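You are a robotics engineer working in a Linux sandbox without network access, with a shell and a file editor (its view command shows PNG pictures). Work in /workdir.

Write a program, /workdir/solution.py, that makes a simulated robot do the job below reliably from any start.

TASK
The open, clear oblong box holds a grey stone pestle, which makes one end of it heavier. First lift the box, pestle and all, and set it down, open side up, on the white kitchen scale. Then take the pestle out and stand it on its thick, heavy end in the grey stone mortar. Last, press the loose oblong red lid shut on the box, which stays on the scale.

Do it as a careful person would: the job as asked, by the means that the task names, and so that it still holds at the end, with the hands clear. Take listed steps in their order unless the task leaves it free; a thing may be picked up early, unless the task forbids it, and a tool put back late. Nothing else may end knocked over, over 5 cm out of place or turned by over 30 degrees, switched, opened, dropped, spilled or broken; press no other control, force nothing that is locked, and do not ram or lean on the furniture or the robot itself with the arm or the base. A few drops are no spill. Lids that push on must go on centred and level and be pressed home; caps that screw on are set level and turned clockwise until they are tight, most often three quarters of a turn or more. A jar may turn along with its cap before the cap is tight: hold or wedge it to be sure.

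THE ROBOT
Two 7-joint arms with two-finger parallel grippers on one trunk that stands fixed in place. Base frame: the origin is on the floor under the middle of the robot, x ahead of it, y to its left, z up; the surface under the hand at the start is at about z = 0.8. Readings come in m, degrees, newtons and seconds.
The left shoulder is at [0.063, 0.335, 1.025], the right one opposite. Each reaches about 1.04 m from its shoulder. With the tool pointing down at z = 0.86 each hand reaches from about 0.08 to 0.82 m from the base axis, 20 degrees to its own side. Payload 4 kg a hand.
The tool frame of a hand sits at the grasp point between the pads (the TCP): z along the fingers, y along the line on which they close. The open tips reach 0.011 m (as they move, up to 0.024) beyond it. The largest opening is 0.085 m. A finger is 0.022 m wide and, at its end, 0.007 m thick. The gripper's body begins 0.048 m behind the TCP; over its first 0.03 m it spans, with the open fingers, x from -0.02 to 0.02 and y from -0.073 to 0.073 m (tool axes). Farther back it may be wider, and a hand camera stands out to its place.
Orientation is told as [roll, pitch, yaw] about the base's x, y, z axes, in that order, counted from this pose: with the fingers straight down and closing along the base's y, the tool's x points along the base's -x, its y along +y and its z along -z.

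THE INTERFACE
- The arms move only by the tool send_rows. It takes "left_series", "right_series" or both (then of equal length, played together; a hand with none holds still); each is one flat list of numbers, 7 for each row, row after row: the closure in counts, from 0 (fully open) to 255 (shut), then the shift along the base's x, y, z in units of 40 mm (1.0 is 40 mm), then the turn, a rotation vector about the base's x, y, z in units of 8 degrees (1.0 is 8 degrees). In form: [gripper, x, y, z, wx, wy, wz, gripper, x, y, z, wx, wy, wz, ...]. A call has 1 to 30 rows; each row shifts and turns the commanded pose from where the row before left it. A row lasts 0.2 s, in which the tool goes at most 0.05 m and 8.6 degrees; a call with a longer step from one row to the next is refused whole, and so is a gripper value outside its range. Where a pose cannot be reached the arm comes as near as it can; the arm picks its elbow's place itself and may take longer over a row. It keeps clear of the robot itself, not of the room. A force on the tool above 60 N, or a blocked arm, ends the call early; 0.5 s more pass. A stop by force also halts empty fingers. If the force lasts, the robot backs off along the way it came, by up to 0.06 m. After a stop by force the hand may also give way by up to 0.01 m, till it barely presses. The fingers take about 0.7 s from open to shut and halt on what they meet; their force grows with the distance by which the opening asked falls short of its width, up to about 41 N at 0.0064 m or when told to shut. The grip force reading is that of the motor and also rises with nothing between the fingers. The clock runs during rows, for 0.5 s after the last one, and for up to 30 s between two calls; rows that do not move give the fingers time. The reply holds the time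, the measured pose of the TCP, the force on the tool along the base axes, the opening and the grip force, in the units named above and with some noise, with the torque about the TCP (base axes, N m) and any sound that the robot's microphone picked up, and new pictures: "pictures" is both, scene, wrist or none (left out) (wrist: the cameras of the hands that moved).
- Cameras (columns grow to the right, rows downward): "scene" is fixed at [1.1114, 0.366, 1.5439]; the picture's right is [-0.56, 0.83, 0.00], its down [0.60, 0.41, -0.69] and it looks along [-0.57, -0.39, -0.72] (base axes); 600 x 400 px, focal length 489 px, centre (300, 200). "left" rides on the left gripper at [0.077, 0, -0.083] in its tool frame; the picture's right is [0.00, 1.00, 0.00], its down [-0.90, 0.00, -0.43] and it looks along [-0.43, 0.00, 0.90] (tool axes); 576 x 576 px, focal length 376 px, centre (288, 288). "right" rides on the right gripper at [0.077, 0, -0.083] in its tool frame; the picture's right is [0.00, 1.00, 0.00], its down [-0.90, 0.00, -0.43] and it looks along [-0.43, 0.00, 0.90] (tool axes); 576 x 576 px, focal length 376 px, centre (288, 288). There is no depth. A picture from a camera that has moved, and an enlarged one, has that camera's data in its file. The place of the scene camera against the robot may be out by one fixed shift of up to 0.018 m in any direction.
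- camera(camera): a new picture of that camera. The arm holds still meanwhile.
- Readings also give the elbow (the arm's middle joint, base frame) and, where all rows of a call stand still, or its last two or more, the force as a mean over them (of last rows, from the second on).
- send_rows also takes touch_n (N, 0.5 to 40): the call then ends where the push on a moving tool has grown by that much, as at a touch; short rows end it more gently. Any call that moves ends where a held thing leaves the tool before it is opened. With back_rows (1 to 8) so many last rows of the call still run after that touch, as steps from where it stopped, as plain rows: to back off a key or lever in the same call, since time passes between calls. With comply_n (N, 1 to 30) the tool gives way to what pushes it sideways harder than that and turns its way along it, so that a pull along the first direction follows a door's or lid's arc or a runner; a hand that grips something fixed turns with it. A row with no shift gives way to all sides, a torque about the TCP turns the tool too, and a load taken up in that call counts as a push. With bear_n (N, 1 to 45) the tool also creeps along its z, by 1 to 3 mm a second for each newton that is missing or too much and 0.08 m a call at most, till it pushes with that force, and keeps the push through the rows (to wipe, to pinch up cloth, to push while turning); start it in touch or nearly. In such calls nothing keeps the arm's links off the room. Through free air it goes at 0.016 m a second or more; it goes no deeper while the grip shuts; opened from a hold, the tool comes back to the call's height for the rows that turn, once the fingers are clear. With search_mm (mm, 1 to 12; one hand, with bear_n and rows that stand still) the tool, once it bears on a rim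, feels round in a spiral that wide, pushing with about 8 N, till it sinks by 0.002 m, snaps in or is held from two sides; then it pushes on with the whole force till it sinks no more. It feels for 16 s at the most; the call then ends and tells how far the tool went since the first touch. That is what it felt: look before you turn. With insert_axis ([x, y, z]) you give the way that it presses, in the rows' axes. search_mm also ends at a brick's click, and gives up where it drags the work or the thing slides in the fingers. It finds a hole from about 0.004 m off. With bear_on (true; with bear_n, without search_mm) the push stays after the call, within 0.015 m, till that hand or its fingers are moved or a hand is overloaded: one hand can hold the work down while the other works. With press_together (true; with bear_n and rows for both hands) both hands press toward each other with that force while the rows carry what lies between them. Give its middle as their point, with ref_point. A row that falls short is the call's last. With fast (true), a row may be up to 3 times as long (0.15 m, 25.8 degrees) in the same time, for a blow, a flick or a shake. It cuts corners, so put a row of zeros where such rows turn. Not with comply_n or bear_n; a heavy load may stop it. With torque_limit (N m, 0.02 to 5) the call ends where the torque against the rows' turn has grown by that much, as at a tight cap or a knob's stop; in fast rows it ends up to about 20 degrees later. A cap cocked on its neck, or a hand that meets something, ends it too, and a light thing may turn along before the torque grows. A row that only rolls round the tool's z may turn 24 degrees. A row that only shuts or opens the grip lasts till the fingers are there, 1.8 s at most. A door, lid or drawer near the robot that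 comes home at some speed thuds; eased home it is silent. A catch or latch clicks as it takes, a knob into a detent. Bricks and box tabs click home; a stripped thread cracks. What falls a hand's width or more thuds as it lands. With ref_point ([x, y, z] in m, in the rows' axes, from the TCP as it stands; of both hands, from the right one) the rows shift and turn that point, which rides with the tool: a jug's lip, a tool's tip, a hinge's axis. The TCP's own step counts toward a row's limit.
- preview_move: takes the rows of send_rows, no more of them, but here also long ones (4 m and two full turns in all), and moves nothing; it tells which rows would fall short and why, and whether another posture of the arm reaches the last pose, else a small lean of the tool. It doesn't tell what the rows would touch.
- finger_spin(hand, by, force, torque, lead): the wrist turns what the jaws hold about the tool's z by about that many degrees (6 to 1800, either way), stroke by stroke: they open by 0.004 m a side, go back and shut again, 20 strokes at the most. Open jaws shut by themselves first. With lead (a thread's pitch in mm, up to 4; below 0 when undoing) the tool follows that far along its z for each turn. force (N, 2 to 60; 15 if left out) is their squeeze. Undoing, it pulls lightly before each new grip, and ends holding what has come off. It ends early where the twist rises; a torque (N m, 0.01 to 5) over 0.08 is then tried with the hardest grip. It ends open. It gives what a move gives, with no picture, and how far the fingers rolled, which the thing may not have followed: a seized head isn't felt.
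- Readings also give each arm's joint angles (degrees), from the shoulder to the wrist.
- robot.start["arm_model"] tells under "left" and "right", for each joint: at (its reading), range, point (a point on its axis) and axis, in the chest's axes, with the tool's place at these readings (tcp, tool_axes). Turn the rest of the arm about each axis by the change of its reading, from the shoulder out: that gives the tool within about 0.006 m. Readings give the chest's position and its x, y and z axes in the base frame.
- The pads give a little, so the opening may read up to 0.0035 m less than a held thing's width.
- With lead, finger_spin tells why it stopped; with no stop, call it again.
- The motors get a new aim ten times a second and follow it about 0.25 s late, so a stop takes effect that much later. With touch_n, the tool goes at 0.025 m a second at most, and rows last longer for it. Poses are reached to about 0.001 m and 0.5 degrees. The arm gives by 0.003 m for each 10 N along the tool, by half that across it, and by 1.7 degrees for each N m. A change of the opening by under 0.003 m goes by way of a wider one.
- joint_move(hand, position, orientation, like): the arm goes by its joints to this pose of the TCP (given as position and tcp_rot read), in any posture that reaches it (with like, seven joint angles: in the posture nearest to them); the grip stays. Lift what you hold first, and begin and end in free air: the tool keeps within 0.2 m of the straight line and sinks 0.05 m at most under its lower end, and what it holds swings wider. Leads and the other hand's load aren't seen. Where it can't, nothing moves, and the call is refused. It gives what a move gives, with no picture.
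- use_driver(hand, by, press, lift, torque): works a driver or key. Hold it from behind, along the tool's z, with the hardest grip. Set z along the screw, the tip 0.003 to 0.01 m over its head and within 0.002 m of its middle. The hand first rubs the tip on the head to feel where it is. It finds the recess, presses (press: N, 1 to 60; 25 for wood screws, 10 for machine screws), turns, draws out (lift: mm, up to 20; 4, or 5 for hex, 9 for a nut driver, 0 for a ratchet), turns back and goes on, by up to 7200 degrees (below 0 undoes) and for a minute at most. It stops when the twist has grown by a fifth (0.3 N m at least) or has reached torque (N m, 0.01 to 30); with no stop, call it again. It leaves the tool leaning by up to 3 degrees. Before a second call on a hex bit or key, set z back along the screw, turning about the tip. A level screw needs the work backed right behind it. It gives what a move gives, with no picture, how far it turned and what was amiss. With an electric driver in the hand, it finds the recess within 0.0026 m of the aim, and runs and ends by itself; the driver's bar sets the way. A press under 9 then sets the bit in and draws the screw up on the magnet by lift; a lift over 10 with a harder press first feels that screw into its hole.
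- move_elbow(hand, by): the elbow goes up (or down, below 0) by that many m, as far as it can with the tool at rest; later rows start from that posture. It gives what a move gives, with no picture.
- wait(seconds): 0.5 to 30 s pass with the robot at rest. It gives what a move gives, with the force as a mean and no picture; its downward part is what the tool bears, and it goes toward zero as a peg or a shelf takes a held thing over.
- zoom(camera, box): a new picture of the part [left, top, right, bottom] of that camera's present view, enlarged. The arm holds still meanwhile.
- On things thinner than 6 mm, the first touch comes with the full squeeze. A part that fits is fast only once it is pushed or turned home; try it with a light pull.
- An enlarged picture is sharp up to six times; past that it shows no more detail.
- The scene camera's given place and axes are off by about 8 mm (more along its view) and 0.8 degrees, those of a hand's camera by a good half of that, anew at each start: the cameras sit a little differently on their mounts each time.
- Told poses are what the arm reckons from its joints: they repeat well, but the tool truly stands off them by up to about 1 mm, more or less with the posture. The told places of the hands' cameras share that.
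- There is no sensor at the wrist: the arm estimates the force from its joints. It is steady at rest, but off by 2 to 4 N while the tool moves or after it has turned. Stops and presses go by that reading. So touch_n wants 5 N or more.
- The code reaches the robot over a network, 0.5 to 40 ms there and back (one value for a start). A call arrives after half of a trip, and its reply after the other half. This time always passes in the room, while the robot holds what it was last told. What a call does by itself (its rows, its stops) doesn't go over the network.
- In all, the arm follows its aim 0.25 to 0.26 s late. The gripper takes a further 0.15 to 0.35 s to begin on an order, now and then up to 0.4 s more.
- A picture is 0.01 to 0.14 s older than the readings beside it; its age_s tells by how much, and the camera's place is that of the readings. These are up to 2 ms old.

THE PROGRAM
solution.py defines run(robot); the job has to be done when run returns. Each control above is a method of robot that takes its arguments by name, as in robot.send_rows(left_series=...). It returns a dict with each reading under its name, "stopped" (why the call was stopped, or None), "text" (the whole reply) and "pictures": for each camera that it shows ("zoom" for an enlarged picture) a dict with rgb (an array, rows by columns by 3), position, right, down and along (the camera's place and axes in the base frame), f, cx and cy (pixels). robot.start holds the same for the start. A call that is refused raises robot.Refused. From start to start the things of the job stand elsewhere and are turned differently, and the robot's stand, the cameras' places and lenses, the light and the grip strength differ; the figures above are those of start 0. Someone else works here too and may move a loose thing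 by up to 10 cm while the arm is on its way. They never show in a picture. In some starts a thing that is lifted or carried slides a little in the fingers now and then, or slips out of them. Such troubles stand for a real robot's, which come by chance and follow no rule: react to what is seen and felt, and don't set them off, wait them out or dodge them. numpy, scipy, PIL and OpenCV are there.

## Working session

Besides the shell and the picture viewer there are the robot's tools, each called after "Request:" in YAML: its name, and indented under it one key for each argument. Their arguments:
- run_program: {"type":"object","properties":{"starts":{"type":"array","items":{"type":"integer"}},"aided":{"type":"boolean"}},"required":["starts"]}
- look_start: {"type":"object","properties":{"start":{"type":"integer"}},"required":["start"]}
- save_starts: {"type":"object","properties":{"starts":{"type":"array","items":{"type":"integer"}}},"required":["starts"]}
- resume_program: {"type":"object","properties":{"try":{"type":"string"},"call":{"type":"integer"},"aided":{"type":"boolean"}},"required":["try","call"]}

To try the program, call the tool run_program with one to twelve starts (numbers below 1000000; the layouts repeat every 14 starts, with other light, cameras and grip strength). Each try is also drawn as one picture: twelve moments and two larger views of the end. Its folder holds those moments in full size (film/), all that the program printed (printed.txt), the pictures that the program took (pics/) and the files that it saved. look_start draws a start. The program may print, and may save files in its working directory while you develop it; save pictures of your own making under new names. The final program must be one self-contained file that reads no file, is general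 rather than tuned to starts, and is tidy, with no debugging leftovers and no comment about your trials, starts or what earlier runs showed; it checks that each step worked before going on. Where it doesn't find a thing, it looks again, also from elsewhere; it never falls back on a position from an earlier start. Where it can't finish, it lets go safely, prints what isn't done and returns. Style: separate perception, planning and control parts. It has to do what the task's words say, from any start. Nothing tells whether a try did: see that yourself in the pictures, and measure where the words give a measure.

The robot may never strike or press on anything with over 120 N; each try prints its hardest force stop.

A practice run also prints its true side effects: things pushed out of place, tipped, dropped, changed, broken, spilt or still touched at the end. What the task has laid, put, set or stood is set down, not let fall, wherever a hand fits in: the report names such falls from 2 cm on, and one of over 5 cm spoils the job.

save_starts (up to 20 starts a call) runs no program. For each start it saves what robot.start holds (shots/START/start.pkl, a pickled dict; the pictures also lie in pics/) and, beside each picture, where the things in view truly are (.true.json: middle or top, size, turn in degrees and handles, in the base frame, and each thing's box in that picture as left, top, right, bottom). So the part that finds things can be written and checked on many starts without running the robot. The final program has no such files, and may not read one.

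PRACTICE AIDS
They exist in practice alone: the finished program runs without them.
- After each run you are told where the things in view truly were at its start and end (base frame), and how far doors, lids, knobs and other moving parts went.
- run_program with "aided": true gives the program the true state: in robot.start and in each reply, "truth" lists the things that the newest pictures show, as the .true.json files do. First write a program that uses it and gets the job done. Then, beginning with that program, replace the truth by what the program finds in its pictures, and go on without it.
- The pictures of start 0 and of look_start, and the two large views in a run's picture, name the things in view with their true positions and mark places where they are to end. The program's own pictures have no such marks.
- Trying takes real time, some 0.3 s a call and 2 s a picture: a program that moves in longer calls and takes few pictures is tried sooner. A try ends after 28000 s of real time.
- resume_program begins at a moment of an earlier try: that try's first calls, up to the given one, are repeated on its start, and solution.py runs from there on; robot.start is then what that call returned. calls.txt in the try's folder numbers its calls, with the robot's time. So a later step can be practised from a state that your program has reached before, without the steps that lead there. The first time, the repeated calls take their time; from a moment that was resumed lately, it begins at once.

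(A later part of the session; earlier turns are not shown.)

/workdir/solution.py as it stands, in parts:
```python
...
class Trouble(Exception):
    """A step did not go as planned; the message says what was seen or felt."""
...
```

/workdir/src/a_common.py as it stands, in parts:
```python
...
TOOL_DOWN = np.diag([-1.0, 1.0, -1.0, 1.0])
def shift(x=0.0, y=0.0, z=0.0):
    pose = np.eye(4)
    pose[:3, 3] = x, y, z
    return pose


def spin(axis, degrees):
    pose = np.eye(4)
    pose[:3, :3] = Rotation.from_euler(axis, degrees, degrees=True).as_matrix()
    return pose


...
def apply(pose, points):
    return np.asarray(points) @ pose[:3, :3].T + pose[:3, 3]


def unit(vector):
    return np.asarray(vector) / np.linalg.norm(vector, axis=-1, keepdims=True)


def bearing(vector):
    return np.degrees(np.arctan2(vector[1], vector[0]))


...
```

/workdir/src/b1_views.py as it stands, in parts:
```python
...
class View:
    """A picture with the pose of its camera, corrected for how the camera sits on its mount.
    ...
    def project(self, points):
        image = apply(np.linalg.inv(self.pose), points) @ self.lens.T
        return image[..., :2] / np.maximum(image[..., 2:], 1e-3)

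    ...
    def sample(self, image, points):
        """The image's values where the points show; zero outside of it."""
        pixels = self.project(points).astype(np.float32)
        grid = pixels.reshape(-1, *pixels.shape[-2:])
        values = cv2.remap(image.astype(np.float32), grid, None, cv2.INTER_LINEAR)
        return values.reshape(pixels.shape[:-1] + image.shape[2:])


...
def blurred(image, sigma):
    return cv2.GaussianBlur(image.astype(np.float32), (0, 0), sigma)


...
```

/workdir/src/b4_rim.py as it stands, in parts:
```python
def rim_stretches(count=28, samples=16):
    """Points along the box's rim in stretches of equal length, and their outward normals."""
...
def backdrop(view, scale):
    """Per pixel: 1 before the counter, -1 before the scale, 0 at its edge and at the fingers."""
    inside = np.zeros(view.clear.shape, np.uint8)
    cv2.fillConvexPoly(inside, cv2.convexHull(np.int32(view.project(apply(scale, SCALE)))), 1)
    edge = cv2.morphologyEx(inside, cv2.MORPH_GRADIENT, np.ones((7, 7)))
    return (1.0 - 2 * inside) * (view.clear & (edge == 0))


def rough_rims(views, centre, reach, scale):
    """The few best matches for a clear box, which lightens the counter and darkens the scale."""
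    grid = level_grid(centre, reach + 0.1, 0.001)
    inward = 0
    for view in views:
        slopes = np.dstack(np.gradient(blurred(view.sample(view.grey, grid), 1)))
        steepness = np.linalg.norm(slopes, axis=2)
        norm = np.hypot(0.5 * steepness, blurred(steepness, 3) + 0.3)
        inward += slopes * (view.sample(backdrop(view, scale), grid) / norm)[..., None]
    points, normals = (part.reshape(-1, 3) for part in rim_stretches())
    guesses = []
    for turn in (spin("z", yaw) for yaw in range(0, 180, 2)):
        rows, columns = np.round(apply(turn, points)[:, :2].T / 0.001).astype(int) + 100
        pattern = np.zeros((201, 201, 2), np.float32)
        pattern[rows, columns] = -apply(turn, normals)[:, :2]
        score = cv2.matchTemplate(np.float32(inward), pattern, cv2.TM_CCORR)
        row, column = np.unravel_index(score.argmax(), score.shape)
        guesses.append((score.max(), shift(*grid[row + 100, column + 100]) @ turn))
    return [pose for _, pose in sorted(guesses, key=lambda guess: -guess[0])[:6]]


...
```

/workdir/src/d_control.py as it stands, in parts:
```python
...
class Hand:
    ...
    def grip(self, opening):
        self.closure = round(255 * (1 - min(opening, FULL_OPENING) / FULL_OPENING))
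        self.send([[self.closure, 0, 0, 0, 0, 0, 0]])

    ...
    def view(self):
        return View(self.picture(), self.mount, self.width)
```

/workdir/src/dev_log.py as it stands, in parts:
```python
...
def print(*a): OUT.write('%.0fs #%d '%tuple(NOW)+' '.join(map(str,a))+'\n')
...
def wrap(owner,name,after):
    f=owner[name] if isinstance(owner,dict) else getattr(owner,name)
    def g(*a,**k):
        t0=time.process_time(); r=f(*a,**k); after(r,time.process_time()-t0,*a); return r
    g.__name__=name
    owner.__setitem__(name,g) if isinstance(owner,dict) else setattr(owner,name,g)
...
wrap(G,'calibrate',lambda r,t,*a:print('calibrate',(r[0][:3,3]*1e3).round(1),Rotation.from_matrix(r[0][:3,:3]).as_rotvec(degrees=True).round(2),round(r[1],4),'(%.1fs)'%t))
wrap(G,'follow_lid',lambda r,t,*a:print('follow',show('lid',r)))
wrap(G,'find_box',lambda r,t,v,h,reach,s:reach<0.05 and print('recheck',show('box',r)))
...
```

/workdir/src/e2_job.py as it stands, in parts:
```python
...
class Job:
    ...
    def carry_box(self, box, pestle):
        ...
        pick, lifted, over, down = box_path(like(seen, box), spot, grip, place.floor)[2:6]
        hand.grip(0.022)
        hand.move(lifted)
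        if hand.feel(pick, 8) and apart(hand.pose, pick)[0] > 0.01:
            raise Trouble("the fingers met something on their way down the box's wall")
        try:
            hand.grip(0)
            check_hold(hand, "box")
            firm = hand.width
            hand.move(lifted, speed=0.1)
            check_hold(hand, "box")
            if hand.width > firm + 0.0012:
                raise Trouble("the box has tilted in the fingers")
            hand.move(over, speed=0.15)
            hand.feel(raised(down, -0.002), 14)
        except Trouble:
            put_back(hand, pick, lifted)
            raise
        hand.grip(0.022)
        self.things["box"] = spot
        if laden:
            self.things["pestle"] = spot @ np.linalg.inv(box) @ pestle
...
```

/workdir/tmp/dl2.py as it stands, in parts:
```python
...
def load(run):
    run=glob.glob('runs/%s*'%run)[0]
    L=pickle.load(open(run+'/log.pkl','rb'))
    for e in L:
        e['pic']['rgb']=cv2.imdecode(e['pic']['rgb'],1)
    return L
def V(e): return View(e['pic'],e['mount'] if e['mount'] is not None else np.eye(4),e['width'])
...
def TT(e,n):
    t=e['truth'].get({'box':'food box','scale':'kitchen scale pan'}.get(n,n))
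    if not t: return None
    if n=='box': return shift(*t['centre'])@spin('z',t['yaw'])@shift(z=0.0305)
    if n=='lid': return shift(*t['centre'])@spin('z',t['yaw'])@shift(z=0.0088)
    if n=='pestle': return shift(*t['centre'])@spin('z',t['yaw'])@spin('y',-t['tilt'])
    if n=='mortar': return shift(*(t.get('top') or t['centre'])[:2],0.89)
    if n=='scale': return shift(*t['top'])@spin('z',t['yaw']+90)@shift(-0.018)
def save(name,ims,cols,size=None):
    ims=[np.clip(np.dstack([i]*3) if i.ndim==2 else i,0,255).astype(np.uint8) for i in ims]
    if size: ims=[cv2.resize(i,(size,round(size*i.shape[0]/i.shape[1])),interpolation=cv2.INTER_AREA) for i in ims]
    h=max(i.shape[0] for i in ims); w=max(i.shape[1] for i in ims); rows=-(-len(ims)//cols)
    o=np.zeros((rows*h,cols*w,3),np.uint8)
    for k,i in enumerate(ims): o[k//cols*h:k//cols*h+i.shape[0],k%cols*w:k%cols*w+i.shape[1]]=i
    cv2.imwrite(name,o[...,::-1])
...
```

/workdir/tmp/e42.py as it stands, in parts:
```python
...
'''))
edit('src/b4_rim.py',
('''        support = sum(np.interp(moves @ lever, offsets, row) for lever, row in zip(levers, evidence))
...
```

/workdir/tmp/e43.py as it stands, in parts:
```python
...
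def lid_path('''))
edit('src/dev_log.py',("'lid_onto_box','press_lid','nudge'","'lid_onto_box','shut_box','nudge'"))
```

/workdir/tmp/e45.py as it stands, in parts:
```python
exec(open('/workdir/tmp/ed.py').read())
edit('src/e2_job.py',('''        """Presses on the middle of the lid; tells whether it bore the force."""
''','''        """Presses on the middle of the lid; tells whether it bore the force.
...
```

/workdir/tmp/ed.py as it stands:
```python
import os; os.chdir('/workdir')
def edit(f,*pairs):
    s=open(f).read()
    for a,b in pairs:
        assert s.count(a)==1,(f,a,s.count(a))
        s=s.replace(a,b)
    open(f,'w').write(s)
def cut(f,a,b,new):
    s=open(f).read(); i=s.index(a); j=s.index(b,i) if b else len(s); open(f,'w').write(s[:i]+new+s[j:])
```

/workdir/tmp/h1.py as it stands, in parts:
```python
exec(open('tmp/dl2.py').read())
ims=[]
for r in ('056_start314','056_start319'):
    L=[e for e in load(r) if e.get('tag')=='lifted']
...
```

View /workdir/tmp/m.png

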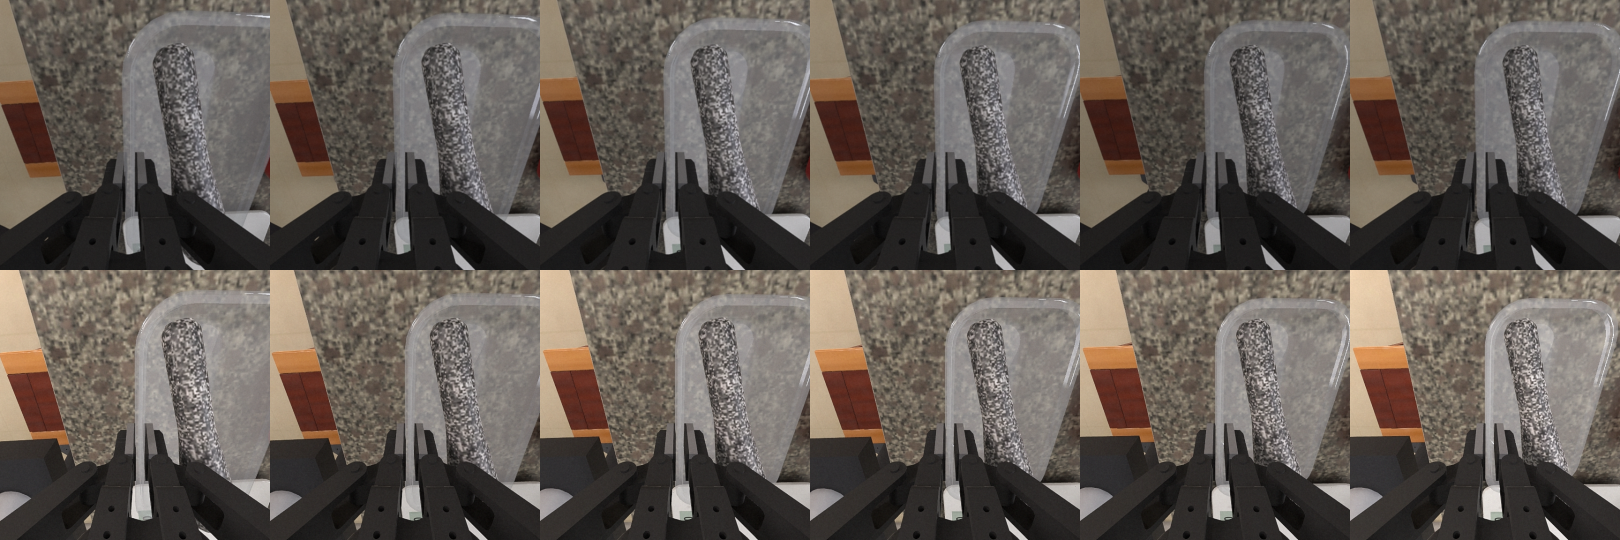

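```bash
cd /workdir && cat > tmp/h2.py <<'EOF'
exec(open('tmp/dl2.py').read())
import json
from PIL import Image
def edge_field(grey, sigma):
    slopes = np.dstack(np.gradient(blurred(grey, sigma)))
    steepness = np.linalg.norm(slopes, axis=2)
    return slopes / np.hypot(0.5 * steepness, blurred(steepness, 3 * sigma) + 0.3 / sigma)[..., None]

def hanging_rim(view, box, tool, scale, sigma=3, dbg=False):
    pinch = shift(*tool[:2, 3], box[2, 3]) @ spin("z", bearing(box[:3, 0]))
    if apply(np.linalg.inv(pinch), box[:3, 3])[1] < 0: pinch = pinch @ spin("z", 180)
    points, normals = (part[:, ::4].reshape(-1, 3) for part in rim_stretches())
    bands = apply(np.linalg.inv(pinch) @ box, [points, points - 0.001 * normals])
    field = edge_field(view.grey, sigma) * backdrop(view, scale)[..., None]
    swings = np.array([spin("xy", a) for a in product(range(0, -42, -2), range(-24, 25, 3))])
    slides = np.array([shift(a, 0, -b) for a, b in product(np.arange(-2, 3) * 0.002, np.arange(13) * 0.003)])
    poses = (pinch @ slides[:, None] @ swings).reshape(-1, 4, 4)
    outer, inner = (band @ np.swapaxes(poses[:, :3, :3], 1, 2) + poses[:, None, :3, 3] for band in bands)
    inward = unit(view.project(inner) - view.project(outer))[..., ::-1]
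    score = (view.sample(field, outer) * inward).sum((1, 2))
    sag = box[2, 3] - outer[..., 2].min(1)
    k = score.argmax()
    return outer[k], sag[k], score[sag < 0.028].max(), score[sag >= 0.028].max()
ims=[]
for r in ('056_start314','056_start319','056_start311','056_start316'):
    for e in [e for e in load(r) if e.get('tag')=='lifted']:
        v=V(e); t0=time.time()
        box=e['pose']@np.linalg.inv(e['grip'])
        rim,sag,a,b=hanging_rim(v,box,e['pose'],e['scale'])
        t=e['truth']['food box']; true=box[2,3]-(t['centre'][2]+0.0305*np.cos(np.radians(t['tilt']))-0.045*np.sin(np.radians(t['tilt'])))
        print(r,e['s'],'sag %.1f true %.1f  fine %.1f low %.1f  %.2fs'%(sag*1e3,true*1e3,a,b,time.time()-t0))
        im=v.rgb.copy()
        for x,y in v.project(rim): cv2.circle(im,(int(x),int(y)),3,(0,255,0),-1)
        ims.append(im)
save('tmp/m.png',ims,6,270)
EOF
python3 tmp/h2.py
```

```text
056_start314 0 sag 58.2 true 8.4  fine 40.0 low 40.8  2.31s
056_start314 8 sag 22.5 true 17.9  fine 47.0 low 41.1  2.09s
056_start314 14 sag 24.7 true 23.5  fine 56.8 low 55.2  1.51s
056_start314 18 sag 30.6 true 28.8  fine 49.5 low 62.0  0.94s
056_start314 22 sag 37.5 true 30.9  fine 44.3 low 67.7  1.19s
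056_start314 25 sag 35.2 true 28.5  fine 49.5 low 63.0  1.10s
056_start319 0 sag 85.7 true 9.5  fine 34.0 low 43.0  1.82s
056_start319 8 sag 56.7 true 17.4  fine 42.2 low 42.7  1.28s
056_start319 14 sag 32.3 true 24.6  fine 49.6 low 52.3  2.04s
056_start319 18 sag 38.2 true 30.8  fine 38.2 low 59.7  1.59s
056_start319 22 sag 39.7 true 34.8  fine 40.0 low 61.6  1.80s
056_start319 25 sag 42.5 true 39.9  fine 34.5 low 65.2  1.16s
056_start311 0 sag 58.2 true 11.5  fine 24.7 low 38.7  1.83s
056_start311 8 sag 60.2 true 20.4  fine 39.8 low 43.2  1.69s
056_start311 14 sag 62.9 true 25.4  fine 45.4 low 46.9  1.31s
056_start311 18 sag 30.7 true 30.9  fine 41.6 low 54.7  1.55s
056_start311 22 sag 41.4 true 36.1  fine 41.0 low 65.6  1.62s
056_start311 25 sag 73.8 true 65.6  fine 22.9 low 60.2  1.64s
056_start316 0 sag 82.8 true 10.0  fine 13.3 low 36.1  1.81s
056_start316 8 sag 94.6 true 18.1  fine 14.2 low 42.4  1.85s
056_start316 14 sag 91.6 true 25.9  fine 19.7 low 40.1  1.75s
056_start316 18 sag 98.1 true 30.0  fine 18.9 low 42.4  1.69s
056_start316 22 sag 100.4 true 34.7  fine 20.4 low 44.3  2.12s
056_start316 25 sag 42.2 true 41.5  fine 27.2 low 46.7  0.82s
```

View /workdir/tmp/m.png

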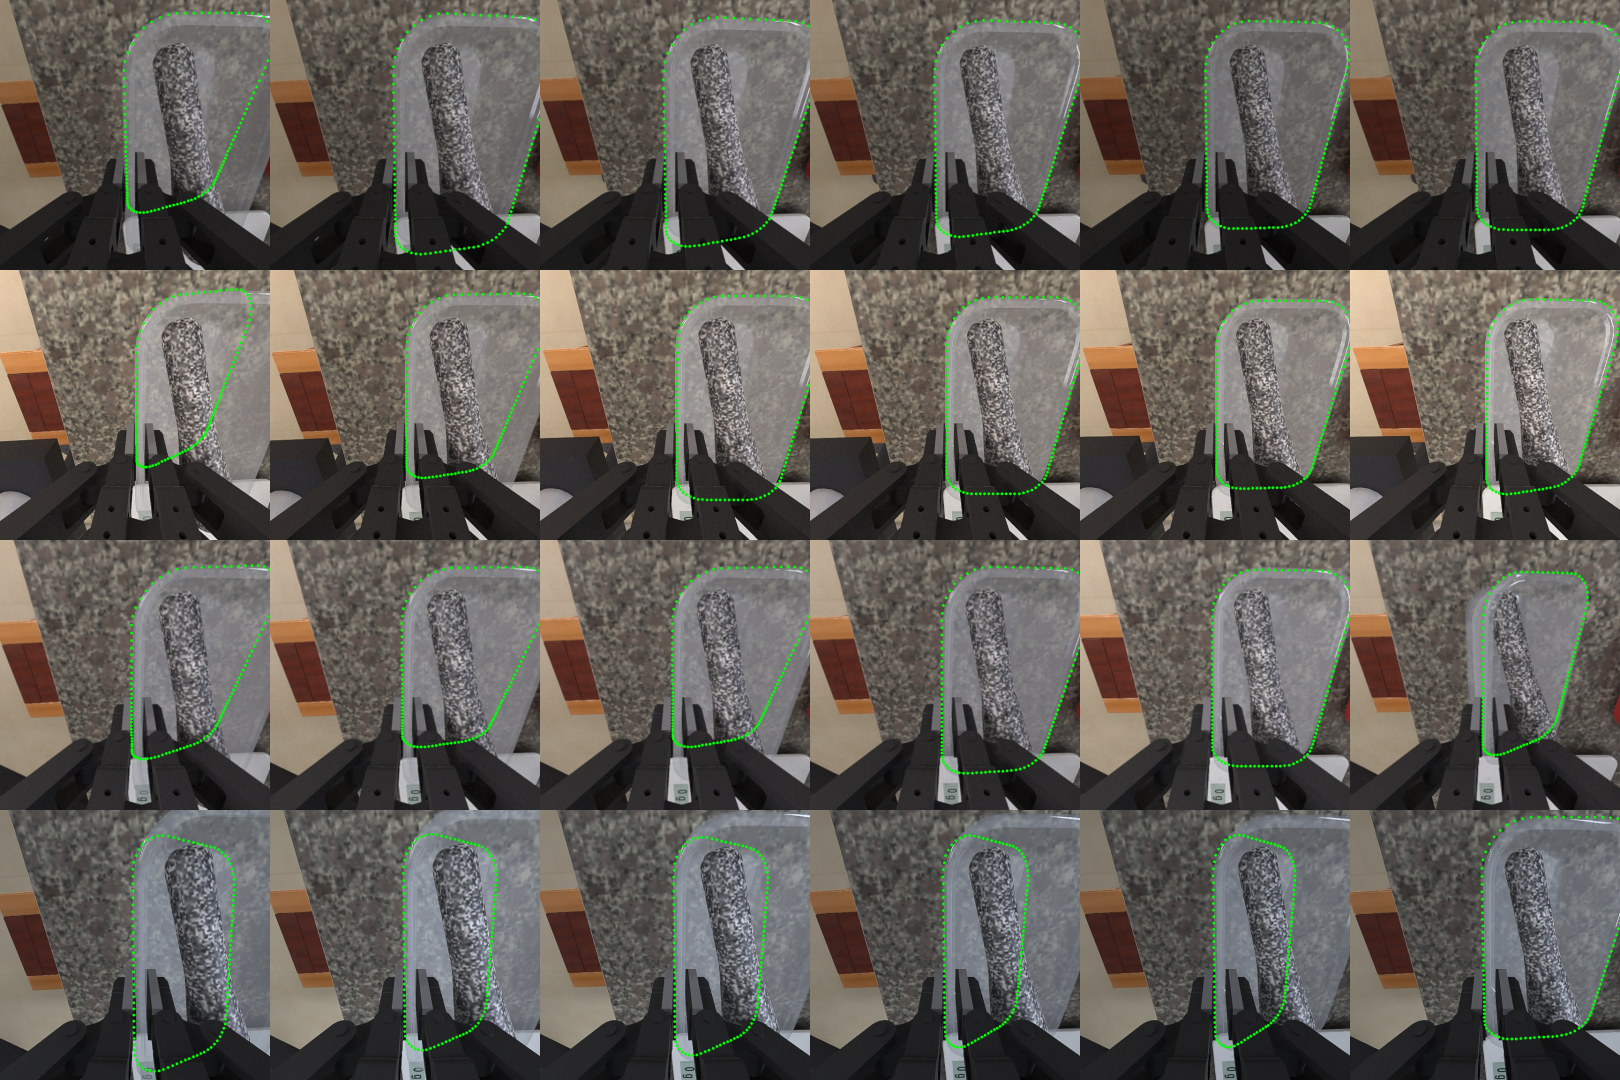

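```bash
cd /workdir && cat > tmp/h3.py <<'EOF'
exec(open('tmp/dl2.py').read())
import json
from PIL import Image
def edge_field(grey, sigma):
    slopes = np.dstack(np.gradient(blurred(grey, sigma)))
    steepness = np.linalg.norm(slopes, axis=2)
    return slopes / np.hypot(0.5 * steepness, blurred(steepness, 3 * sigma) + 0.3 / sigma)[..., None]

def hanging_rim(view, box, tool, scale, sigma=3, bias=0.4):
    pinch = shift(*tool[:2, 3], box[2, 3]) @ spin("z", bearing(box[:3, 0]))
    if apply(np.linalg.inv(pinch), box[:3, 3])[1] < 0: pinch = pinch @ spin("z", 180)
    points, normals = (part[:, ::4].reshape(-1, 3) for part in rim_stretches())
    bands = apply(np.linalg.inv(pinch) @ box, [points, points - 0.001 * normals])
    sign=backdrop(view, scale)
    field = np.dstack([edge_field(view.grey, sigma) * sign[..., None],abs(sign)])
    swings = np.array([spin("xy", a) for a in product(range(0, -42, -3), range(-18, 19, 3))])
    slides = np.array([shift(a, c, -b) for a, c, b in product(np.arange(-2, 3) * 0.0015, np.arange(-2, 3) * 0.001, np.arange(11) * 0.003)])
    poses = (pinch @ slides[:, None] @ swings).reshape(-1, 4, 4)
    outer, inner = (band @ np.swapaxes(poses[:, :3, :3], 1, 2) + poses[:, None, :3, 3] for band in bands)
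    inward = unit(view.project(inner) - view.project(outer))[..., ::-1]
    S=np.concatenate([view.sample(field, outer[i:i+20000]) for i in range(0,len(outer),20000)])
    raw=(S[...,:2] * inward).sum((1, 2)); n=S[...,2].sum(1)
    sag = box[2, 3] - outer[..., 2].min(1)
    out=[]
    for b in (0.3,0.45,0.6):
        score=raw-b*n; k=score.argmax(); out.append('| sag %.0f fine %.1f low %.1f'%(sag[k]*1e3,score[sag < 0.028].max(), score[sag >= 0.028].max()))
        if b==0.45: kk=k
    P=np.linalg.inv(pinch)@poses[kk]
    return outer[kk], ' '.join(out)+' %s %s'%((P[:3,3]*1e3).round(1),Rotation.from_matrix(P[:3,:3]).as_euler('xyz',degrees=True).round(0))
ims=[]
for r in ('056_start314','056_start319','056_start311','056_start316'):
    for e in [e for e in load(r) if e.get('tag')=='lifted']:
        v=V(e); t0=time.time()
        box=e['pose']@np.linalg.inv(e['grip'])
        rim,s=hanging_rim(v,box,e['pose'],e['scale'])
        t=e['truth']['food box']; true=box[2,3]-(t['centre'][2]+0.0305*np.cos(np.radians(t['tilt']))-0.045*np.sin(np.radians(t['tilt'])))
        print(r[-3:],e['s'],'true %.0f'%(true*1e3),s)
        im=v.rgb.copy()
        for x,y in v.project(rim): cv2.circle(im,(int(x),int(y)),3,(0,255,0),-1)
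        ims.append(im)
save('tmp/m.png',ims,6,270)
EOF
python3 tmp/h3.py
```

```text
314 0 true 8 | sag 62 fine 26.6 low 29.2 | sag 11 fine 21.5 low 20.8 | sag 13 fine 16.6 low 12.7 [-1.5  0.  -6. ] [-3.  0.  0.]
314 8 true 18 | sag 19 fine 35.5 low 31.0 | sag 19 fine 29.2 low 25.0 | sag 19 fine 22.9 low 19.0 [ -1.5  -1.  -18. ] [0. 0. 0.]
314 14 true 24 | sag 28 fine 41.5 low 42.1 | sag 28 fine 34.2 low 34.7 | sag 28 fine 27.0 low 27.4 [ -1.5   0.  -15. ] [-6. -3.  0.]
314 18 true 29 | sag 31 fine 38.6 low 46.2 | sag 31 fine 31.2 low 38.1 | sag 31 fine 23.9 low 30.0 [  0.  -1. -30.] [0. 0. 0.]
314 22 true 31 | sag 36 fine 33.4 low 48.7 | sag 36 fine 25.9 low 39.7 | sag 32 fine 18.4 low 30.7 [ -1.5   0.  -18. ] [-9. -3. -0.]
314 25 true 28 | sag 31 fine 36.9 low 47.2 | sag 31 fine 29.2 low 38.9 | sag 31 fine 21.6 low 30.5 [ -1.5  -1.  -30. ] [ 0.  0. -0.]
319 0 true 10 | sag 42 fine 23.7 low 25.3 | sag 19 fine 18.7 low 17.7 | sag 12 fine 14.4 low 11.2 [ -1.5   0.  -12. ] [0. 6. 0.]
319 8 true 17 | sag 24 fine 31.4 low 29.1 | sag 26 fine 25.5 low 22.7 | sag 26 fine 20.2 low 17.0 [  0.  -1. -15.] [-3.  6.  0.]
319 14 true 25 | sag 28 fine 41.8 low 40.5 | sag 28 fine 34.9 low 33.8 | sag 28 fine 28.0 low 27.2 [ -1.5  -1.  -27. ] [ 0.  0. -0.]
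319 18 true 31 | sag 32 fine 32.6 low 46.6 | sag 32 fine 25.6 low 38.9 | sag 32 fine 19.5 low 31.1 [  0.  -1. -27.] [-3.  0.  0.]
319 22 true 35 | sag 37 fine 30.8 low 50.7 | sag 37 fine 24.5 low 42.3 | sag 37 fine 18.7 low 33.9 [  0.  -1. -27.] [-6.  0.  0.]
319 25 true 40 | sag 41 fine 30.0 low 53.7 | sag 41 fine 23.7 low 44.2 | sag 41 fine 18.4 low 34.8 [  0.  -1. -27.] [-9.  0.  0.]
311 0 true 12 | sag 62 fine 23.4 low 24.8 | sag 26 fine 19.2 low 18.7 | sag 26 fine 15.0 low 13.0 [  1.5   1.  -15. ] [0. 9. 0.]
311 8 true 20 | sag 24 fine 33.1 low 31.5 | sag 24 fine 27.8 low 26.4 | sag 24 fine 22.5 low 21.2 [  1.5   1.  -12. ] [-6.  3. -0.]
311 14 true 25 | sag 30 fine 37.9 low 38.2 | sag 28 fine 31.5 low 31.4 | sag 28 fine 25.0 low 25.0 [  0.   1. -27.] [0. 0. 0.]
311 18 true 31 | sag 32 fine 35.0 low 46.5 | sag 32 fine 28.5 low 39.3 | sag 32 fine 22.1 low 32.1 [  0.   1. -27.] [-3.  0. -0.]
311 22 true 36 | sag 40 fine 30.7 low 48.9 | sag 40 fine 24.8 low 40.4 | sag 38 fine 19.4 low 31.9 [ -0.   1. -30.] [-6.  0.  0.]
311 25 true 66 | sag 64 fine 17.2 low 41.8 | sag 64 fine 11.2 low 33.6 | sag 64 fine 6.6 low 25.3 [  1.5  -0.  -24. ] [-27.   0.   0.]
316 0 true 10 | sag 67 fine 12.7 low 18.3 | sag 52 fine 10.0 low 11.8 | sag 46 fine 7.3 low 8.1 [ -3.   1. -27.] [-6. 15. -0.]
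316 8 true 18 | sag 85 fine 16.3 low 22.8 | sag 85 fine 13.3 low 14.4 | sag 22 fine 10.3 low 9.7 [ -3.  -0. -24.] [-33. -12.   0.]
316 14 true 26 | sag 53 fine 21.7 low 25.9 | sag 34 fine 17.8 low 18.9 | sag 34 fine 13.9 low 14.5 [  0.   1. -27.] [ 0.  6. -0.]
316 18 true 30 | sag 39 fine 23.0 low 26.4 | sag 30 fine 18.6 low 21.5 | sag 30 fine 14.4 low 16.6 [  0.   1. -21.] [-6.  0. -0.]
316 22 true 35 | sag 38 fine 23.6 low 31.8 | sag 38 fine 19.1 low 26.1 | sag 38 fine 14.6 low 20.4 [ -1.5   2.  -21. ] [-9. -3. -0.]
316 25 true 42 | sag 44 fine 25.6 low 39.1 | sag 44 fine 21.7 low 32.4 | sag 44 fine 17.8 low 25.8 [ -1.5   1.  -27. ] [-9. -3. -0.]
```

```bash
cd /workdir && cat > tmp/e.py <<'EOF'
exec(open('/workdir/tmp/ed.py').read())
edit('src/b4_rim.py',
('''def rough_rims(views''', '''def lightening(grey, sigma):
    """Per pixel, the way in which it gets lighter, in units of the grain nearby."""
    slopes = np.dstack(np.gradient(blurred(grey, sigma)))
    steepness = np.linalg.norm(slopes, axis=2, keepdims=True)
    return slopes / np.hypot(0.5 * steepness, blurred(steepness, 3 * sigma)[..., None] + 0.3 / sigma)


def rough_rims(views'''),
('''    inward = 0
    for view in views:
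        slopes = np.dstack(np.gradient(blurred(view.sample(view.grey, grid), 1)))
        steepness = np.linalg.norm(slopes, axis=2)
        norm = np.hypot(0.5 * steepness, blurred(steepness, 3) + 0.3)
        inward += slopes * (view.sample(backdrop(view, scale), grid) / norm)[..., None]
''','''    inward = sum(lightening(view.sample(view.grey, grid), 1)
                 * view.sample(backdrop(view, scale), grid)[..., None] for view in views)
'''))
open('src/b4_rim.py','a').write('''

def box_sag(view, box, grip, scale):
    """How far the held box's rim hangs below the pose that it would have in a rigid grip.

    A box that slips in the pinch first slides down to its lip and then swings down about that.
    """
    pinch, side = shift(*grip[:2, 3]), np.sign(grip[1, 3])
    slips = [shift(z=-0.003 * min(step, 9)) @ spin("x", side * (6 + 2 * max(step - 9, 0)))
             for step in range(-2, 27)]
    plays = [shift(0.0015 * along, 0.001 * across) @ spin("y", 4 * pitch)
             for along, across, pitch in product(range(-2, 3), range(-2, 3), range(-5, 6))]
    poses = (box @ pinch @ np.array(plays)[:, None] @ slips @ np.linalg.inv(pinch)).reshape(-1, 4, 4)
    points, normals = (part[:, ::4].reshape(-1, 3) for part in rim_stretches())
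    rims, insides = (band @ np.swapaxes(poses[:, :3, :3], 1, 2) + poses[:, None, :3, 3]
                     for band in (points, points - 0.001 * normals))
    inward = unit(view.project(insides) - view.project(rims))[..., ::-1]
    sign = view.sample(backdrop(view, scale), rims)
    support = sign * (view.sample(lightening(view.grey, 3), rims) * inward).sum(2) - 0.6 * abs(sign)
    sags = box[2, 3] - rims[..., 2].min(1)
    return sags[np.argmax(support.sum(1) - 120 * sags)]
''')
EOF
python3 tmp/e.py
cat > tmp/h4.py <<'EOF'
exec(open('tmp/dl2.py').read())
import json
from PIL import Image
def pic(p):
    d=json.load(open(p+'.json')); d['rgb']=np.array(Image.open(p+'.png').convert('RGB')); return d
for r in ('056_start314','056_start319','056_start311','056_start316'):
    o=[]
    for e in [e for e in load(r) if e.get('tag')=='lifted']:
        v=V(e); t0=time.process_time()
        box=e['pose']@np.linalg.inv(e['grip'])
        sag=box_sag(v,box,e['grip'],e['scale'])
        t=e['truth']['food box']; true=box[2,3]-(t['centre'][2]+0.0305*np.cos(np.radians(t['tilt']))-0.045*np.sin(np.radians(t['tilt'])))
        o.append('%.0f/%.0f'%(sag*1e3,true*1e3))
    print(r,o,'%.2fs'%(time.process_time()-t0), e['grip'][:3,3])
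print(json.load(open('runs/054_start315/pics/083_left.json')))
EOF
python3 tmp/h4.py
```

```text
056_start314 ['16/8', '19/18', '25/24', '31/29', '35/31', '31/28'] 0.35s [-0.0105  0.041  -0.007 ]
056_start319 ['3/10', '18/17', '28/25', '31/31', '37/35', '42/40'] 0.41s [-0.0108  0.041  -0.007 ]
056_start311 ['11/12', '22/20', '28/25', '31/31', '37/36', '65/66'] 0.42s [-0.0106  0.041  -0.007 ]
056_start316 ['12/10', '18/18', '25/26', '30/30', '36/35', '42/42'] 0.42s [-0.0105  0.041  -0.007 ]
{'position': [0.7429, 0.2996, 0.9926], 'right': [0.6515, -0.7586, -0.0062], 'down': [-0.6835, -0.5904, 0.4291], 'along': [-0.3292, -0.2754, -0.9032], 'f': 375.5, 'cx': 288.0, 'cy': 288.0, 'age_s': 0.04}
```

```bash
cd /workdir && cat > tmp/e.py <<'EOF'
exec(open('/workdir/tmp/ed.py').read())
edit('src/e2_job.py',
('''            firm = hand.width
''',''),
('''            if hand.width > firm + 0.0012:
                raise Trouble("the box has tilted in the fingers")
''','''            if hand.width > 0.0082 or box_sag(hand.view(), hand.pose, grip, scale) > 0.026:
                raise Trouble("the box hangs too low in the fingers to clear the scale")
'''))
edit('src/b4_rim.py',
('''def box_sag(view, box, grip, scale):
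    """How far the held box's rim hangs below the pose that it would have in a rigid grip.
''','''def box_sag(view, tool, grip, scale):
    """How far the held box's rim hangs below the place that it would have in a rigid grip.
'''),
('''    pinch, side = shift(*grip[:2, 3]), np.sign(grip[1, 3])
''','''    box, pinch, side = tool @ np.linalg.inv(grip), shift(*grip[:2, 3]), np.sign(grip[1, 3])
'''),
('''    poses = (box @ pinch @ np.array(plays)[:, None] @ slips @ np.linalg.inv(pinch)).reshape(-1, 4, 4)
''','''    poses = box @ pinch @ np.vstack(np.array(plays)[:, None] @ slips) @ np.linalg.inv(pinch)
'''),
('''    steepness = np.linalg.norm(slopes, axis=2, keepdims=True)
    return slopes / np.hypot(0.5 * steepness, blurred(steepness, 3 * sigma)[..., None] + 0.3 / sigma)
''','''    steepness = np.linalg.norm(slopes, axis=2)
    grain = blurred(steepness, 3 * sigma) + 0.3 / sigma
    return slopes / np.hypot(0.5 * steepness, grain)[..., None]
'''))
edit('src/dev_log.py',
('''wrap(G,'follow_lid',''','''def sagged(r,t,v,tool,grip,scale):
    b=TRUTH.get('food box'); LOG[-1].update(tag='lifted',grip=grip,scale=scale,s=0)
    true=b and tool[2,3]+0.007-(b['centre'][2]+0.0305*np.cos(np.radians(b['tilt']))-0.045*np.sin(np.radians(b['tilt'])))
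    print('  sag %.4f true'%r,true and round(true,4),'width',LOG[-1]['width'],'side',np.sign(grip[1,3]),'toolx',round((tool@np.linalg.inv(grip))[:3,0]@tool[:3,0]))
wrap(G,'box_sag',sagged)
wrap(G,'follow_lid','''))
edit('tmp/h4.py',("box_sag(v,box,","box_sag(v,e['pose'],"))
EOF
python3 tmp/e.py; python3 tmp/h4.py | head -4; ./build.sh && awk 'length>100' solution.py; python3 tmp/unused.py; ./build.sh src/dev_log.py
```

```text
056_start314 ['16/8', '19/18', '25/24', '31/29', '35/31', '31/28'] 0.41s [-0.0105  0.041  -0.007 ]
056_start319 ['3/10', '18/17', '28/25', '31/31', '37/35', '42/40'] 0.37s [-0.0108  0.041  -0.007 ]
056_start311 ['11/12', '22/20', '28/25', '31/31', '37/36', '65/66'] 0.40s [-0.0106  0.041  -0.007 ]
056_start316 ['12/10', '18/18', '25/26', '30/30', '36/35', '42/42'] 0.40s [-0.0105  0.041  -0.007 ]
1620 solution.py
unused ['_', '__init__', 'run']
undefined []
nodoc run
nodoc __init__
nodoc gaps
nodoc __init__
nodoc __init__
nodoc box_onto_scale
1688 solution.py
```

Request:
run_program:
  starts: [315,300,309,104]
  aided: true

```text
start 315: the program ran to its end; ended at 394 s after 224 calls; force stops 0; side effects: none; picture: runs/057_start315/film.png
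truly, at the start (base frame, m): food box middle [0.717, 0.225, 0.83], turned -139.0 degrees; kitchen scale pan top [0.593, 0.016, 0.818], turned -135.0 degrees; pestle middle [0.717, 0.224, 0.843], turned -130.0 degrees; mortar top [0.977, 0.023, 0.824], turned 165.0 degrees; tongs middle [0.417, -0.114, 0.815], turned -43.0 degrees; kitchen scale tare button middle [0.48, 0.05, 0.819], slid to -0.0 (shut 0.0, open 0.002); soup spoon middle [0.605, -0.194, 0.809], turned -131.0 degrees; kitchen scale middle [0.58, 0.028, 0.809], turned -135.0 degrees; bean tub lid middle [0.781, -0.166, 0.897], turned -135.0 degrees; steel mixing bowl middle [0.693, -0.339, 0.845], turned -135.0 degrees; bean tub middle [0.781, -0.166, 0.85], turned -135.0 degrees
truly, at the end (base frame, m): food box middle [0.603, 0.008, 0.848], turned -106.0 degrees; pestle middle [0.975, 0.024, 0.899], turned 0.0 degrees; mortar top [0.977, 0.023, 0.824], turned 165.0 degrees; mortar middle [0.977, 0.023, 0.845], turned 165.0 degrees; lid middle [0.603, 0.008, 0.877], turned -106.0 degrees; bean tub lid middle [0.781, -0.166, 0.897], turned -135.0 degrees; glass paste bowl middle [0.959, 0.292, 0.832], turned -135.0 degrees; bean tub middle [0.781, -0.166, 0.85], turned -135.0 degrees; bean paste lump middle [0.991, 0.275, 0.812]; kitchen scale middle [0.58, 0.028, 0.809], turned -135.0 degrees; bean paste lump middle [0.978, 0.311, 0.811]; leaf shred middle [0.8, 0.381, 0.801]; leaf shred middle [0.795, 0.389, 0.801]; starch tub lid middle [0.898, -0.262, 0.897], turned -135.0 degrees; starch tub middle [0.898, -0.262, 0.85], turned -135.0 degrees
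truly, parts that move: kitchen scale tare button slides from 0 (shut) to 2 (open) mm: -0 at the start, -0 to -0 on the way, -0 at the end
394s #224 The job is done.

start 300: the program ran to its end; ended at 380 s after 202 calls; force stops 0; side effects: none; picture: runs/057_start300/film.png
truly, at the start (base frame, m): food box middle [0.682, 0.19, 0.83], turned -139.0 degrees; kitchen scale pan top [0.557, -0.02, 0.818], turned -135.0 degrees; pestle middle [0.682, 0.188, 0.843], turned -130.0 degrees; mortar top [0.912, -0.14, 0.824], turned 31.0 degrees; tongs middle [0.382, -0.149, 0.815], turned -43.0 degrees; kitchen scale tare button middle [0.445, 0.015, 0.819], slid to -0.0 (shut 0.0, open 0.002); kitchen scale middle [0.544, -0.007, 0.809], turned -135.0 degrees; soup spoon middle [0.569, -0.23, 0.809], turned -131.0 degrees; bean tub lid middle [0.746, -0.201, 0.897], turned -135.0 degrees; leaf shred middle [0.759, 0.354, 0.801]; leaf shred middle [0.765, 0.345, 0.801]; bean tub middle [0.746, -0.201, 0.85], turned -135.0 degrees; steel mixing bowl middle [0.658, -0.375, 0.845], turned -135.0 degrees; lid middle [0.792, 0.057, 0.818], turned -135.0 degrees
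truly, at the end (base frame, m): food box middle [0.563, -0.018, 0.848], turned 108.0 degrees; pestle middle [0.91, -0.136, 0.899], turned -56.0 degrees; mortar top [0.912, -0.14, 0.824], turned 31.0 degrees; bean tub lid middle [0.746, -0.201, 0.897], turned -135.0 degrees; bean tub middle [0.746, -0.201, 0.85], turned -135.0 degrees; mortar middle [0.912, -0.14, 0.845], turned 31.0 degrees; starch tub lid middle [0.863, -0.297, 0.897], turned -135.0 degrees; lid middle [0.563, -0.018, 0.877], turned -72.0 degrees; starch tub middle [0.863, -0.297, 0.85], turned -135.0 degrees; kitchen scale middle [0.545, -0.007, 0.809], turned -135.0 degrees; steel mixing bowl middle [0.658, -0.375, 0.845], turned -135.0 degrees; soup spoon middle [0.569, -0.23, 0.809], turned -131.0 degrees; kitchen scale tare button middle [0.445, 0.015, 0.819], slid to -0.0 (shut 0.0, open 0.002)
truly, parts that move: kitchen scale tare button slides from 0 (shut) to 2 (open) mm: -0 at the start, -0 to -0 on the way, -0 at the end
380s #202 The job is done.

start 309: the program ran to its end; ended at 327 s after 182 calls; force stops 0; side effects: none; picture: runs/057_start309/film.png
truly, at the start (base frame, m): food box middle [0.682, 0.19, 0.83], turned -139.0 degrees; kitchen scale pan top [0.557, -0.02, 0.818], turned -135.0 degrees; pestle middle [0.682, 0.188, 0.843], turned -130.0 degrees; mortar top [0.891, -0.119, 0.824], turned -55.0 degrees; tongs middle [0.382, -0.149, 0.815], turned -43.0 degrees; kitchen scale tare button middle [0.445, 0.015, 0.819], slid to -0.0 (shut 0.0, open 0.002); kitchen scale middle [0.544, -0.007, 0.809], turned -135.0 degrees; soup spoon middle [0.569, -0.23, 0.809], turned -131.0 degrees; bean tub lid middle [0.746, -0.202, 0.897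], turned -135.0 degrees; bean tub middle [0.746, -0.202, 0.85], turned -135.0 degrees; steel mixing bowl middle [0.658, -0.375, 0.845], turned -135.0 degrees; leaf shred middle [0.759, 0.354, 0.801]; leaf shred middle [0.765, 0.345, 0.801]
truly, at the end (base frame, m): food box middle [0.563, -0.019, 0.848], turned 106.0 degrees; pestle middle [0.883, -0.114, 0.899], turned -35.0 degrees; mortar top [0.891, -0.119, 0.824], turned -55.0 degrees; bean tub lid middle [0.746, -0.202, 0.897], turned -135.0 degrees; bean tub middle [0.746, -0.202, 0.85], turned -135.0 degrees; lid middle [0.563, -0.019, 0.877], turned -73.0 degrees; mortar middle [0.891, -0.119, 0.845], turned -55.0 degrees; starch tub lid middle [0.863, -0.297, 0.897], turned -135.0 degrees; starch tub middle [0.863, -0.297, 0.85], turned -135.0 degrees; kitchen scale middle [0.545, -0.007, 0.809], turned -135.0 degrees; soup spoon middle [0.569, -0.23, 0.809], turned -131.0 degrees; steel mixing bowl middle [0.658, -0.375, 0.845], turned -135.0 degrees; tongs middle [0.382, -0.149, 0.815], turned -43.0 degrees
truly, parts that move: kitchen scale tare button slides from 0 (shut) to 2 (open) mm: -0 at the start, -0 to -0 on the way, -0 at the end
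327s #182 The job is done.

start 104: the program ran to its end; ended at 350 s after 202 calls; force stops 0; side effects: none; picture: runs/057_start104/film.png
truly, at the start (base frame, m): food box middle [0.682, 0.19, 0.83], turned -139.0 degrees; kitchen scale pan top [0.557, -0.02, 0.818], turned -135.0 degrees; pestle middle [0.682, 0.188, 0.843], turned -130.0 degrees; mortar top [0.912, -0.14, 0.824], turned 31.0 degrees; tongs middle [0.382, -0.149, 0.815], turned -43.0 degrees; soup spoon middle [0.569, -0.23, 0.809], turned -131.0 degrees; kitchen scale tare button middle [0.445, 0.015, 0.819], slid to -0.0 (shut 0.0, open 0.002); kitchen scale middle [0.544, -0.007, 0.809], turned -135.0 degrees; bean tub lid middle [0.746, -0.201, 0.897], turned -135.0 degrees; steel mixing bowl middle [0.658, -0.375, 0.845], turned -135.0 degrees; bean tub middle [0.746, -0.201, 0.85], turned -135.0 degrees
truly, at the end (base frame, m): food box middle [0.567, -0.026, 0.848], turned 105.0 degrees; pestle middle [0.904, -0.136, 0.899], turned -37.0 degrees; mortar top [0.912, -0.14, 0.824], turned 31.0 degrees; bean tub lid middle [0.746, -0.201, 0.897], turned -135.0 degrees; bean tub middle [0.746, -0.201, 0.85], turned -135.0 degrees; mortar middle [0.912, -0.14, 0.845], turned 31.0 degrees; lid middle [0.567, -0.026, 0.877], turned -75.0 degrees; starch tub lid middle [0.863, -0.297, 0.897], turned -135.0 degrees; kitchen scale middle [0.545, -0.007, 0.809], turned -135.0 degrees; starch tub middle [0.863, -0.297, 0.85], turned -135.0 degrees; soup spoon middle [0.569, -0.23, 0.809], turned -131.0 degrees; steel mixing bowl middle [0.658, -0.375, 0.845], turned -135.0 degrees; glass paste bowl middle [0.923, 0.257, 0.832], turned -135.0 degrees; bean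 paste lump middle [0.955, 0.24, 0.812]; bean paste lump middle [0.943, 0.276, 0.811]
truly, parts that move: kitchen scale tare button slides from 0 (shut) to 2 (open) mm: -0 at the start, -0 to -0 on the way, -0 at the end
350s #202 The job is done.
```

```bash
cd /workdir; for d in runs/057*; do echo $d; grep 'sag\|: \|shut' $d/out.txt | grep -v 'force on the tool changed' | cut -c1-170; done
```

```text
runs/057_start104
130s #80   shut 0.0072
133s #83   sag 0.0061 true 0.0095 width 0.0068 side 1.0 toolx 1
191s #113   shut 0.028
273s #156   shut 0.012
283s #158    stop send_rows row 28 (left hand): the held thing left the tool; the commanded pose is now the measured 
284s #159 STEP shut_box False
301s #169   shut 0.0
307s #173 STEP shut_box False
321s #183   shut 0.0
333s #188 STEP shut_box False
342s #196 STEP shut_box True
runs/057_start300
124s #72   shut 0.0072
127s #75   sag 0.0215 true 0.0103 width 0.0067 side 1.0 toolx 1
193s #106   shut 0.0276
195s #107    stop send_rows row 7 (right hand): the held thing left the tool; the commanded pose is now the measured 
197s #108 pestle_into_mortar: the right hand was stopped in row 7 (right hand): the held thing left the tool; the commanded pose is now the measured one
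236s #127   shut 0.0276
324s #170   shut 0.012
336s #173 STEP shut_box False
350s #183   shut 0.0
362s #188 STEP shut_box False
371s #196 STEP shut_box True
runs/057_start309
131s #75   shut 0.0072
133s #78   sag 0.0121 true 0.0081 width 0.0068 side 1.0 toolx 1
192s #107   shut 0.0277
272s #150   shut 0.0119
284s #153 STEP shut_box False
298s #163   shut 0.0
311s #168 STEP shut_box False
319s #176 STEP shut_box True
runs/057_start315
116s #66   shut 0.0073
119s #69   sag 0.0113 true 0.0096 width 0.0067 side 1.0 toolx 1
176s #98   shut 0.0275
179s #99    stop send_rows row 7 (left hand): the held thing left the tool; the commanded pose is now the measured o
180s #100 pestle_into_mortar: the left hand was stopped in row 7 (left hand): the held thing left the tool; the commanded pose is now the measured one
214s #119   shut 0.0275
293s #162   shut 0.012
295s #163    stop send_rows row 8 (left hand): the held thing left the tool; the commanded pose is now the measured o
296s #164 shut_box: the left hand was stopped in row 8 (left hand): the held thing left the tool; the commanded pose is now the measured one
340s #192   shut 0.012
350s #195 STEP shut_box False
365s #205   shut 0.0
378s #210 STEP shut_box False
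386s #218 STEP shut_box True
```

```bash
cd /workdir && cat > tmp/h5.py <<'EOF'
exec(open('tmp/dl2.py').read())
import json,re
from PIL import Image
src=open('src/b4_rim.py').read()
src=src[src.index('def box_sag'):]
src=re.sub(r'    return sags\[.*','    return sags,support.sum(1),rims',src)
exec(src.replace('def box_sag','def raw_sag'))
def pic(p):
    d=json.load(open(p+'.json')); d['rgb']=np.array(Image.open(p+'.png').convert('RGB')); return d
cases=[]
for r in sorted(glob.glob('runs/05[6-9]*')+glob.glob('runs/06*')):
    if not os.path.exists(r+'/log.pkl'): continue
    for e in [e for e in load(r[5:]) if e.get('tag')=='lifted']:
        t=e['truth']['food box']; true=e['pose'][2,3]+0.007-(t['centre'][2]+0.0305*np.cos(np.radians(t['tilt']))-0.045*np.sin(np.radians(t['tilt'])))
        cases.append((r[5:],V(e),e['pose'],e['grip'],e['scale'],true))
e=[e for e in load('057_start315') if e.get('tag')=='lifted'][0]
tool=shift(0.6835,0.2499,0.91)@spin('xyz',[-0.3,0.1,-139.3])@TOOL_DOWN
cases.append(('real',View(pic('runs/054_start315/pics/083_left'),e['mount'],0.0085),tool,e['grip'],e['scale'],0.066))
ims=[]
for n,v,tool,grip,scale,true in sorted(cases,key=lambda c:c[-1]):
    sags,sup,rims=raw_sag(v,tool,grip,scale)
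    print(n[-3:],'true %.0f'%(true*1e3),[round(sags[np.argmax(sup-p*sags)]*1e3) for p in (60,120,200,300)],'margin %.1f best %.1f'%(sup[sags>.026].max()-sup[sags<=.026].max(),sup.max()))
    if true<0.012 or true>0.06:
        im=v.rgb.copy()
        for x,y in v.project(rims[np.argmax(sup-120*sags)]): cv2.circle(im,(int(x),int(y)),3,(0,255,0),-1)
        ims.append(im)
save('tmp/m.png',ims,5,300)
EOF
python3 tmp/h5.py
```

```text
309 true 8 [12, 12, 12, 8] margin -2.0 best 11.2
314 true 9 [16, 16, 6, 6] margin -3.3 best 14.5
104 true 10 [6, 6, 6, 6] margin -5.1 best 13.3
319 true 10 [3, 3, 3, 3] margin -4.7 best 13.2
315 true 10 [11, 11, 11, 6] margin -3.9 best 12.2
316 true 10 [25, 12, 12, 6] margin 0.3 best 7.3
300 true 10 [22, 22, 9, 9] margin -4.2 best 13.2
311 true 12 [11, 11, 11, 11] margin -2.0 best 13.6
319 true 18 [18, 18, 18, 18] margin -2.3 best 18.0
314 true 19 [19, 19, 19, 19] margin -7.9 best 22.1
316 true 19 [18, 18, 4, 4] margin -0.2 best 9.6
311 true 21 [22, 22, 22, 22] margin -2.0 best 21.0
314 true 24 [25, 25, 25, 25] margin -0.2 best 25.5
319 true 25 [28, 28, 28, 28] margin 5.7 best 25.7
311 true 26 [31, 28, 28, 28] margin 4.8 best 23.6
316 true 27 [25, 25, 25, 25] margin -0.4 best 13.8
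314 true 29 [31, 31, 31, 31] margin 17.6 best 30.1
314 true 29 [31, 31, 31, 31] margin 18.7 best 30.9
316 true 30 [30, 30, 30, 30] margin 3.5 best 16.7
314 true 31 [35, 35, 33, 33] margin 14.3 best 26.8
311 true 31 [31, 31, 31, 31] margin 12.7 best 30.4
319 true 31 [31, 31, 31, 31] margin 12.1 best 30.3
316 true 35 [36, 36, 36, 36] margin 6.0 best 17.2
319 true 35 [37, 37, 37, 37] margin 14.5 best 31.8
311 true 37 [37, 37, 37, 37] margin 15.5 best 32.8
319 true 40 [42, 42, 42, 42] margin 17.5 best 34.4
316 true 42 [42, 42, 42, 42] margin 5.0 best 22.4
eal true 66 [65, 65, 65, 7] margin 12.4 best 19.8
311 true 66 [65, 65, 65, 65] margin 19.7 best 27.9
```

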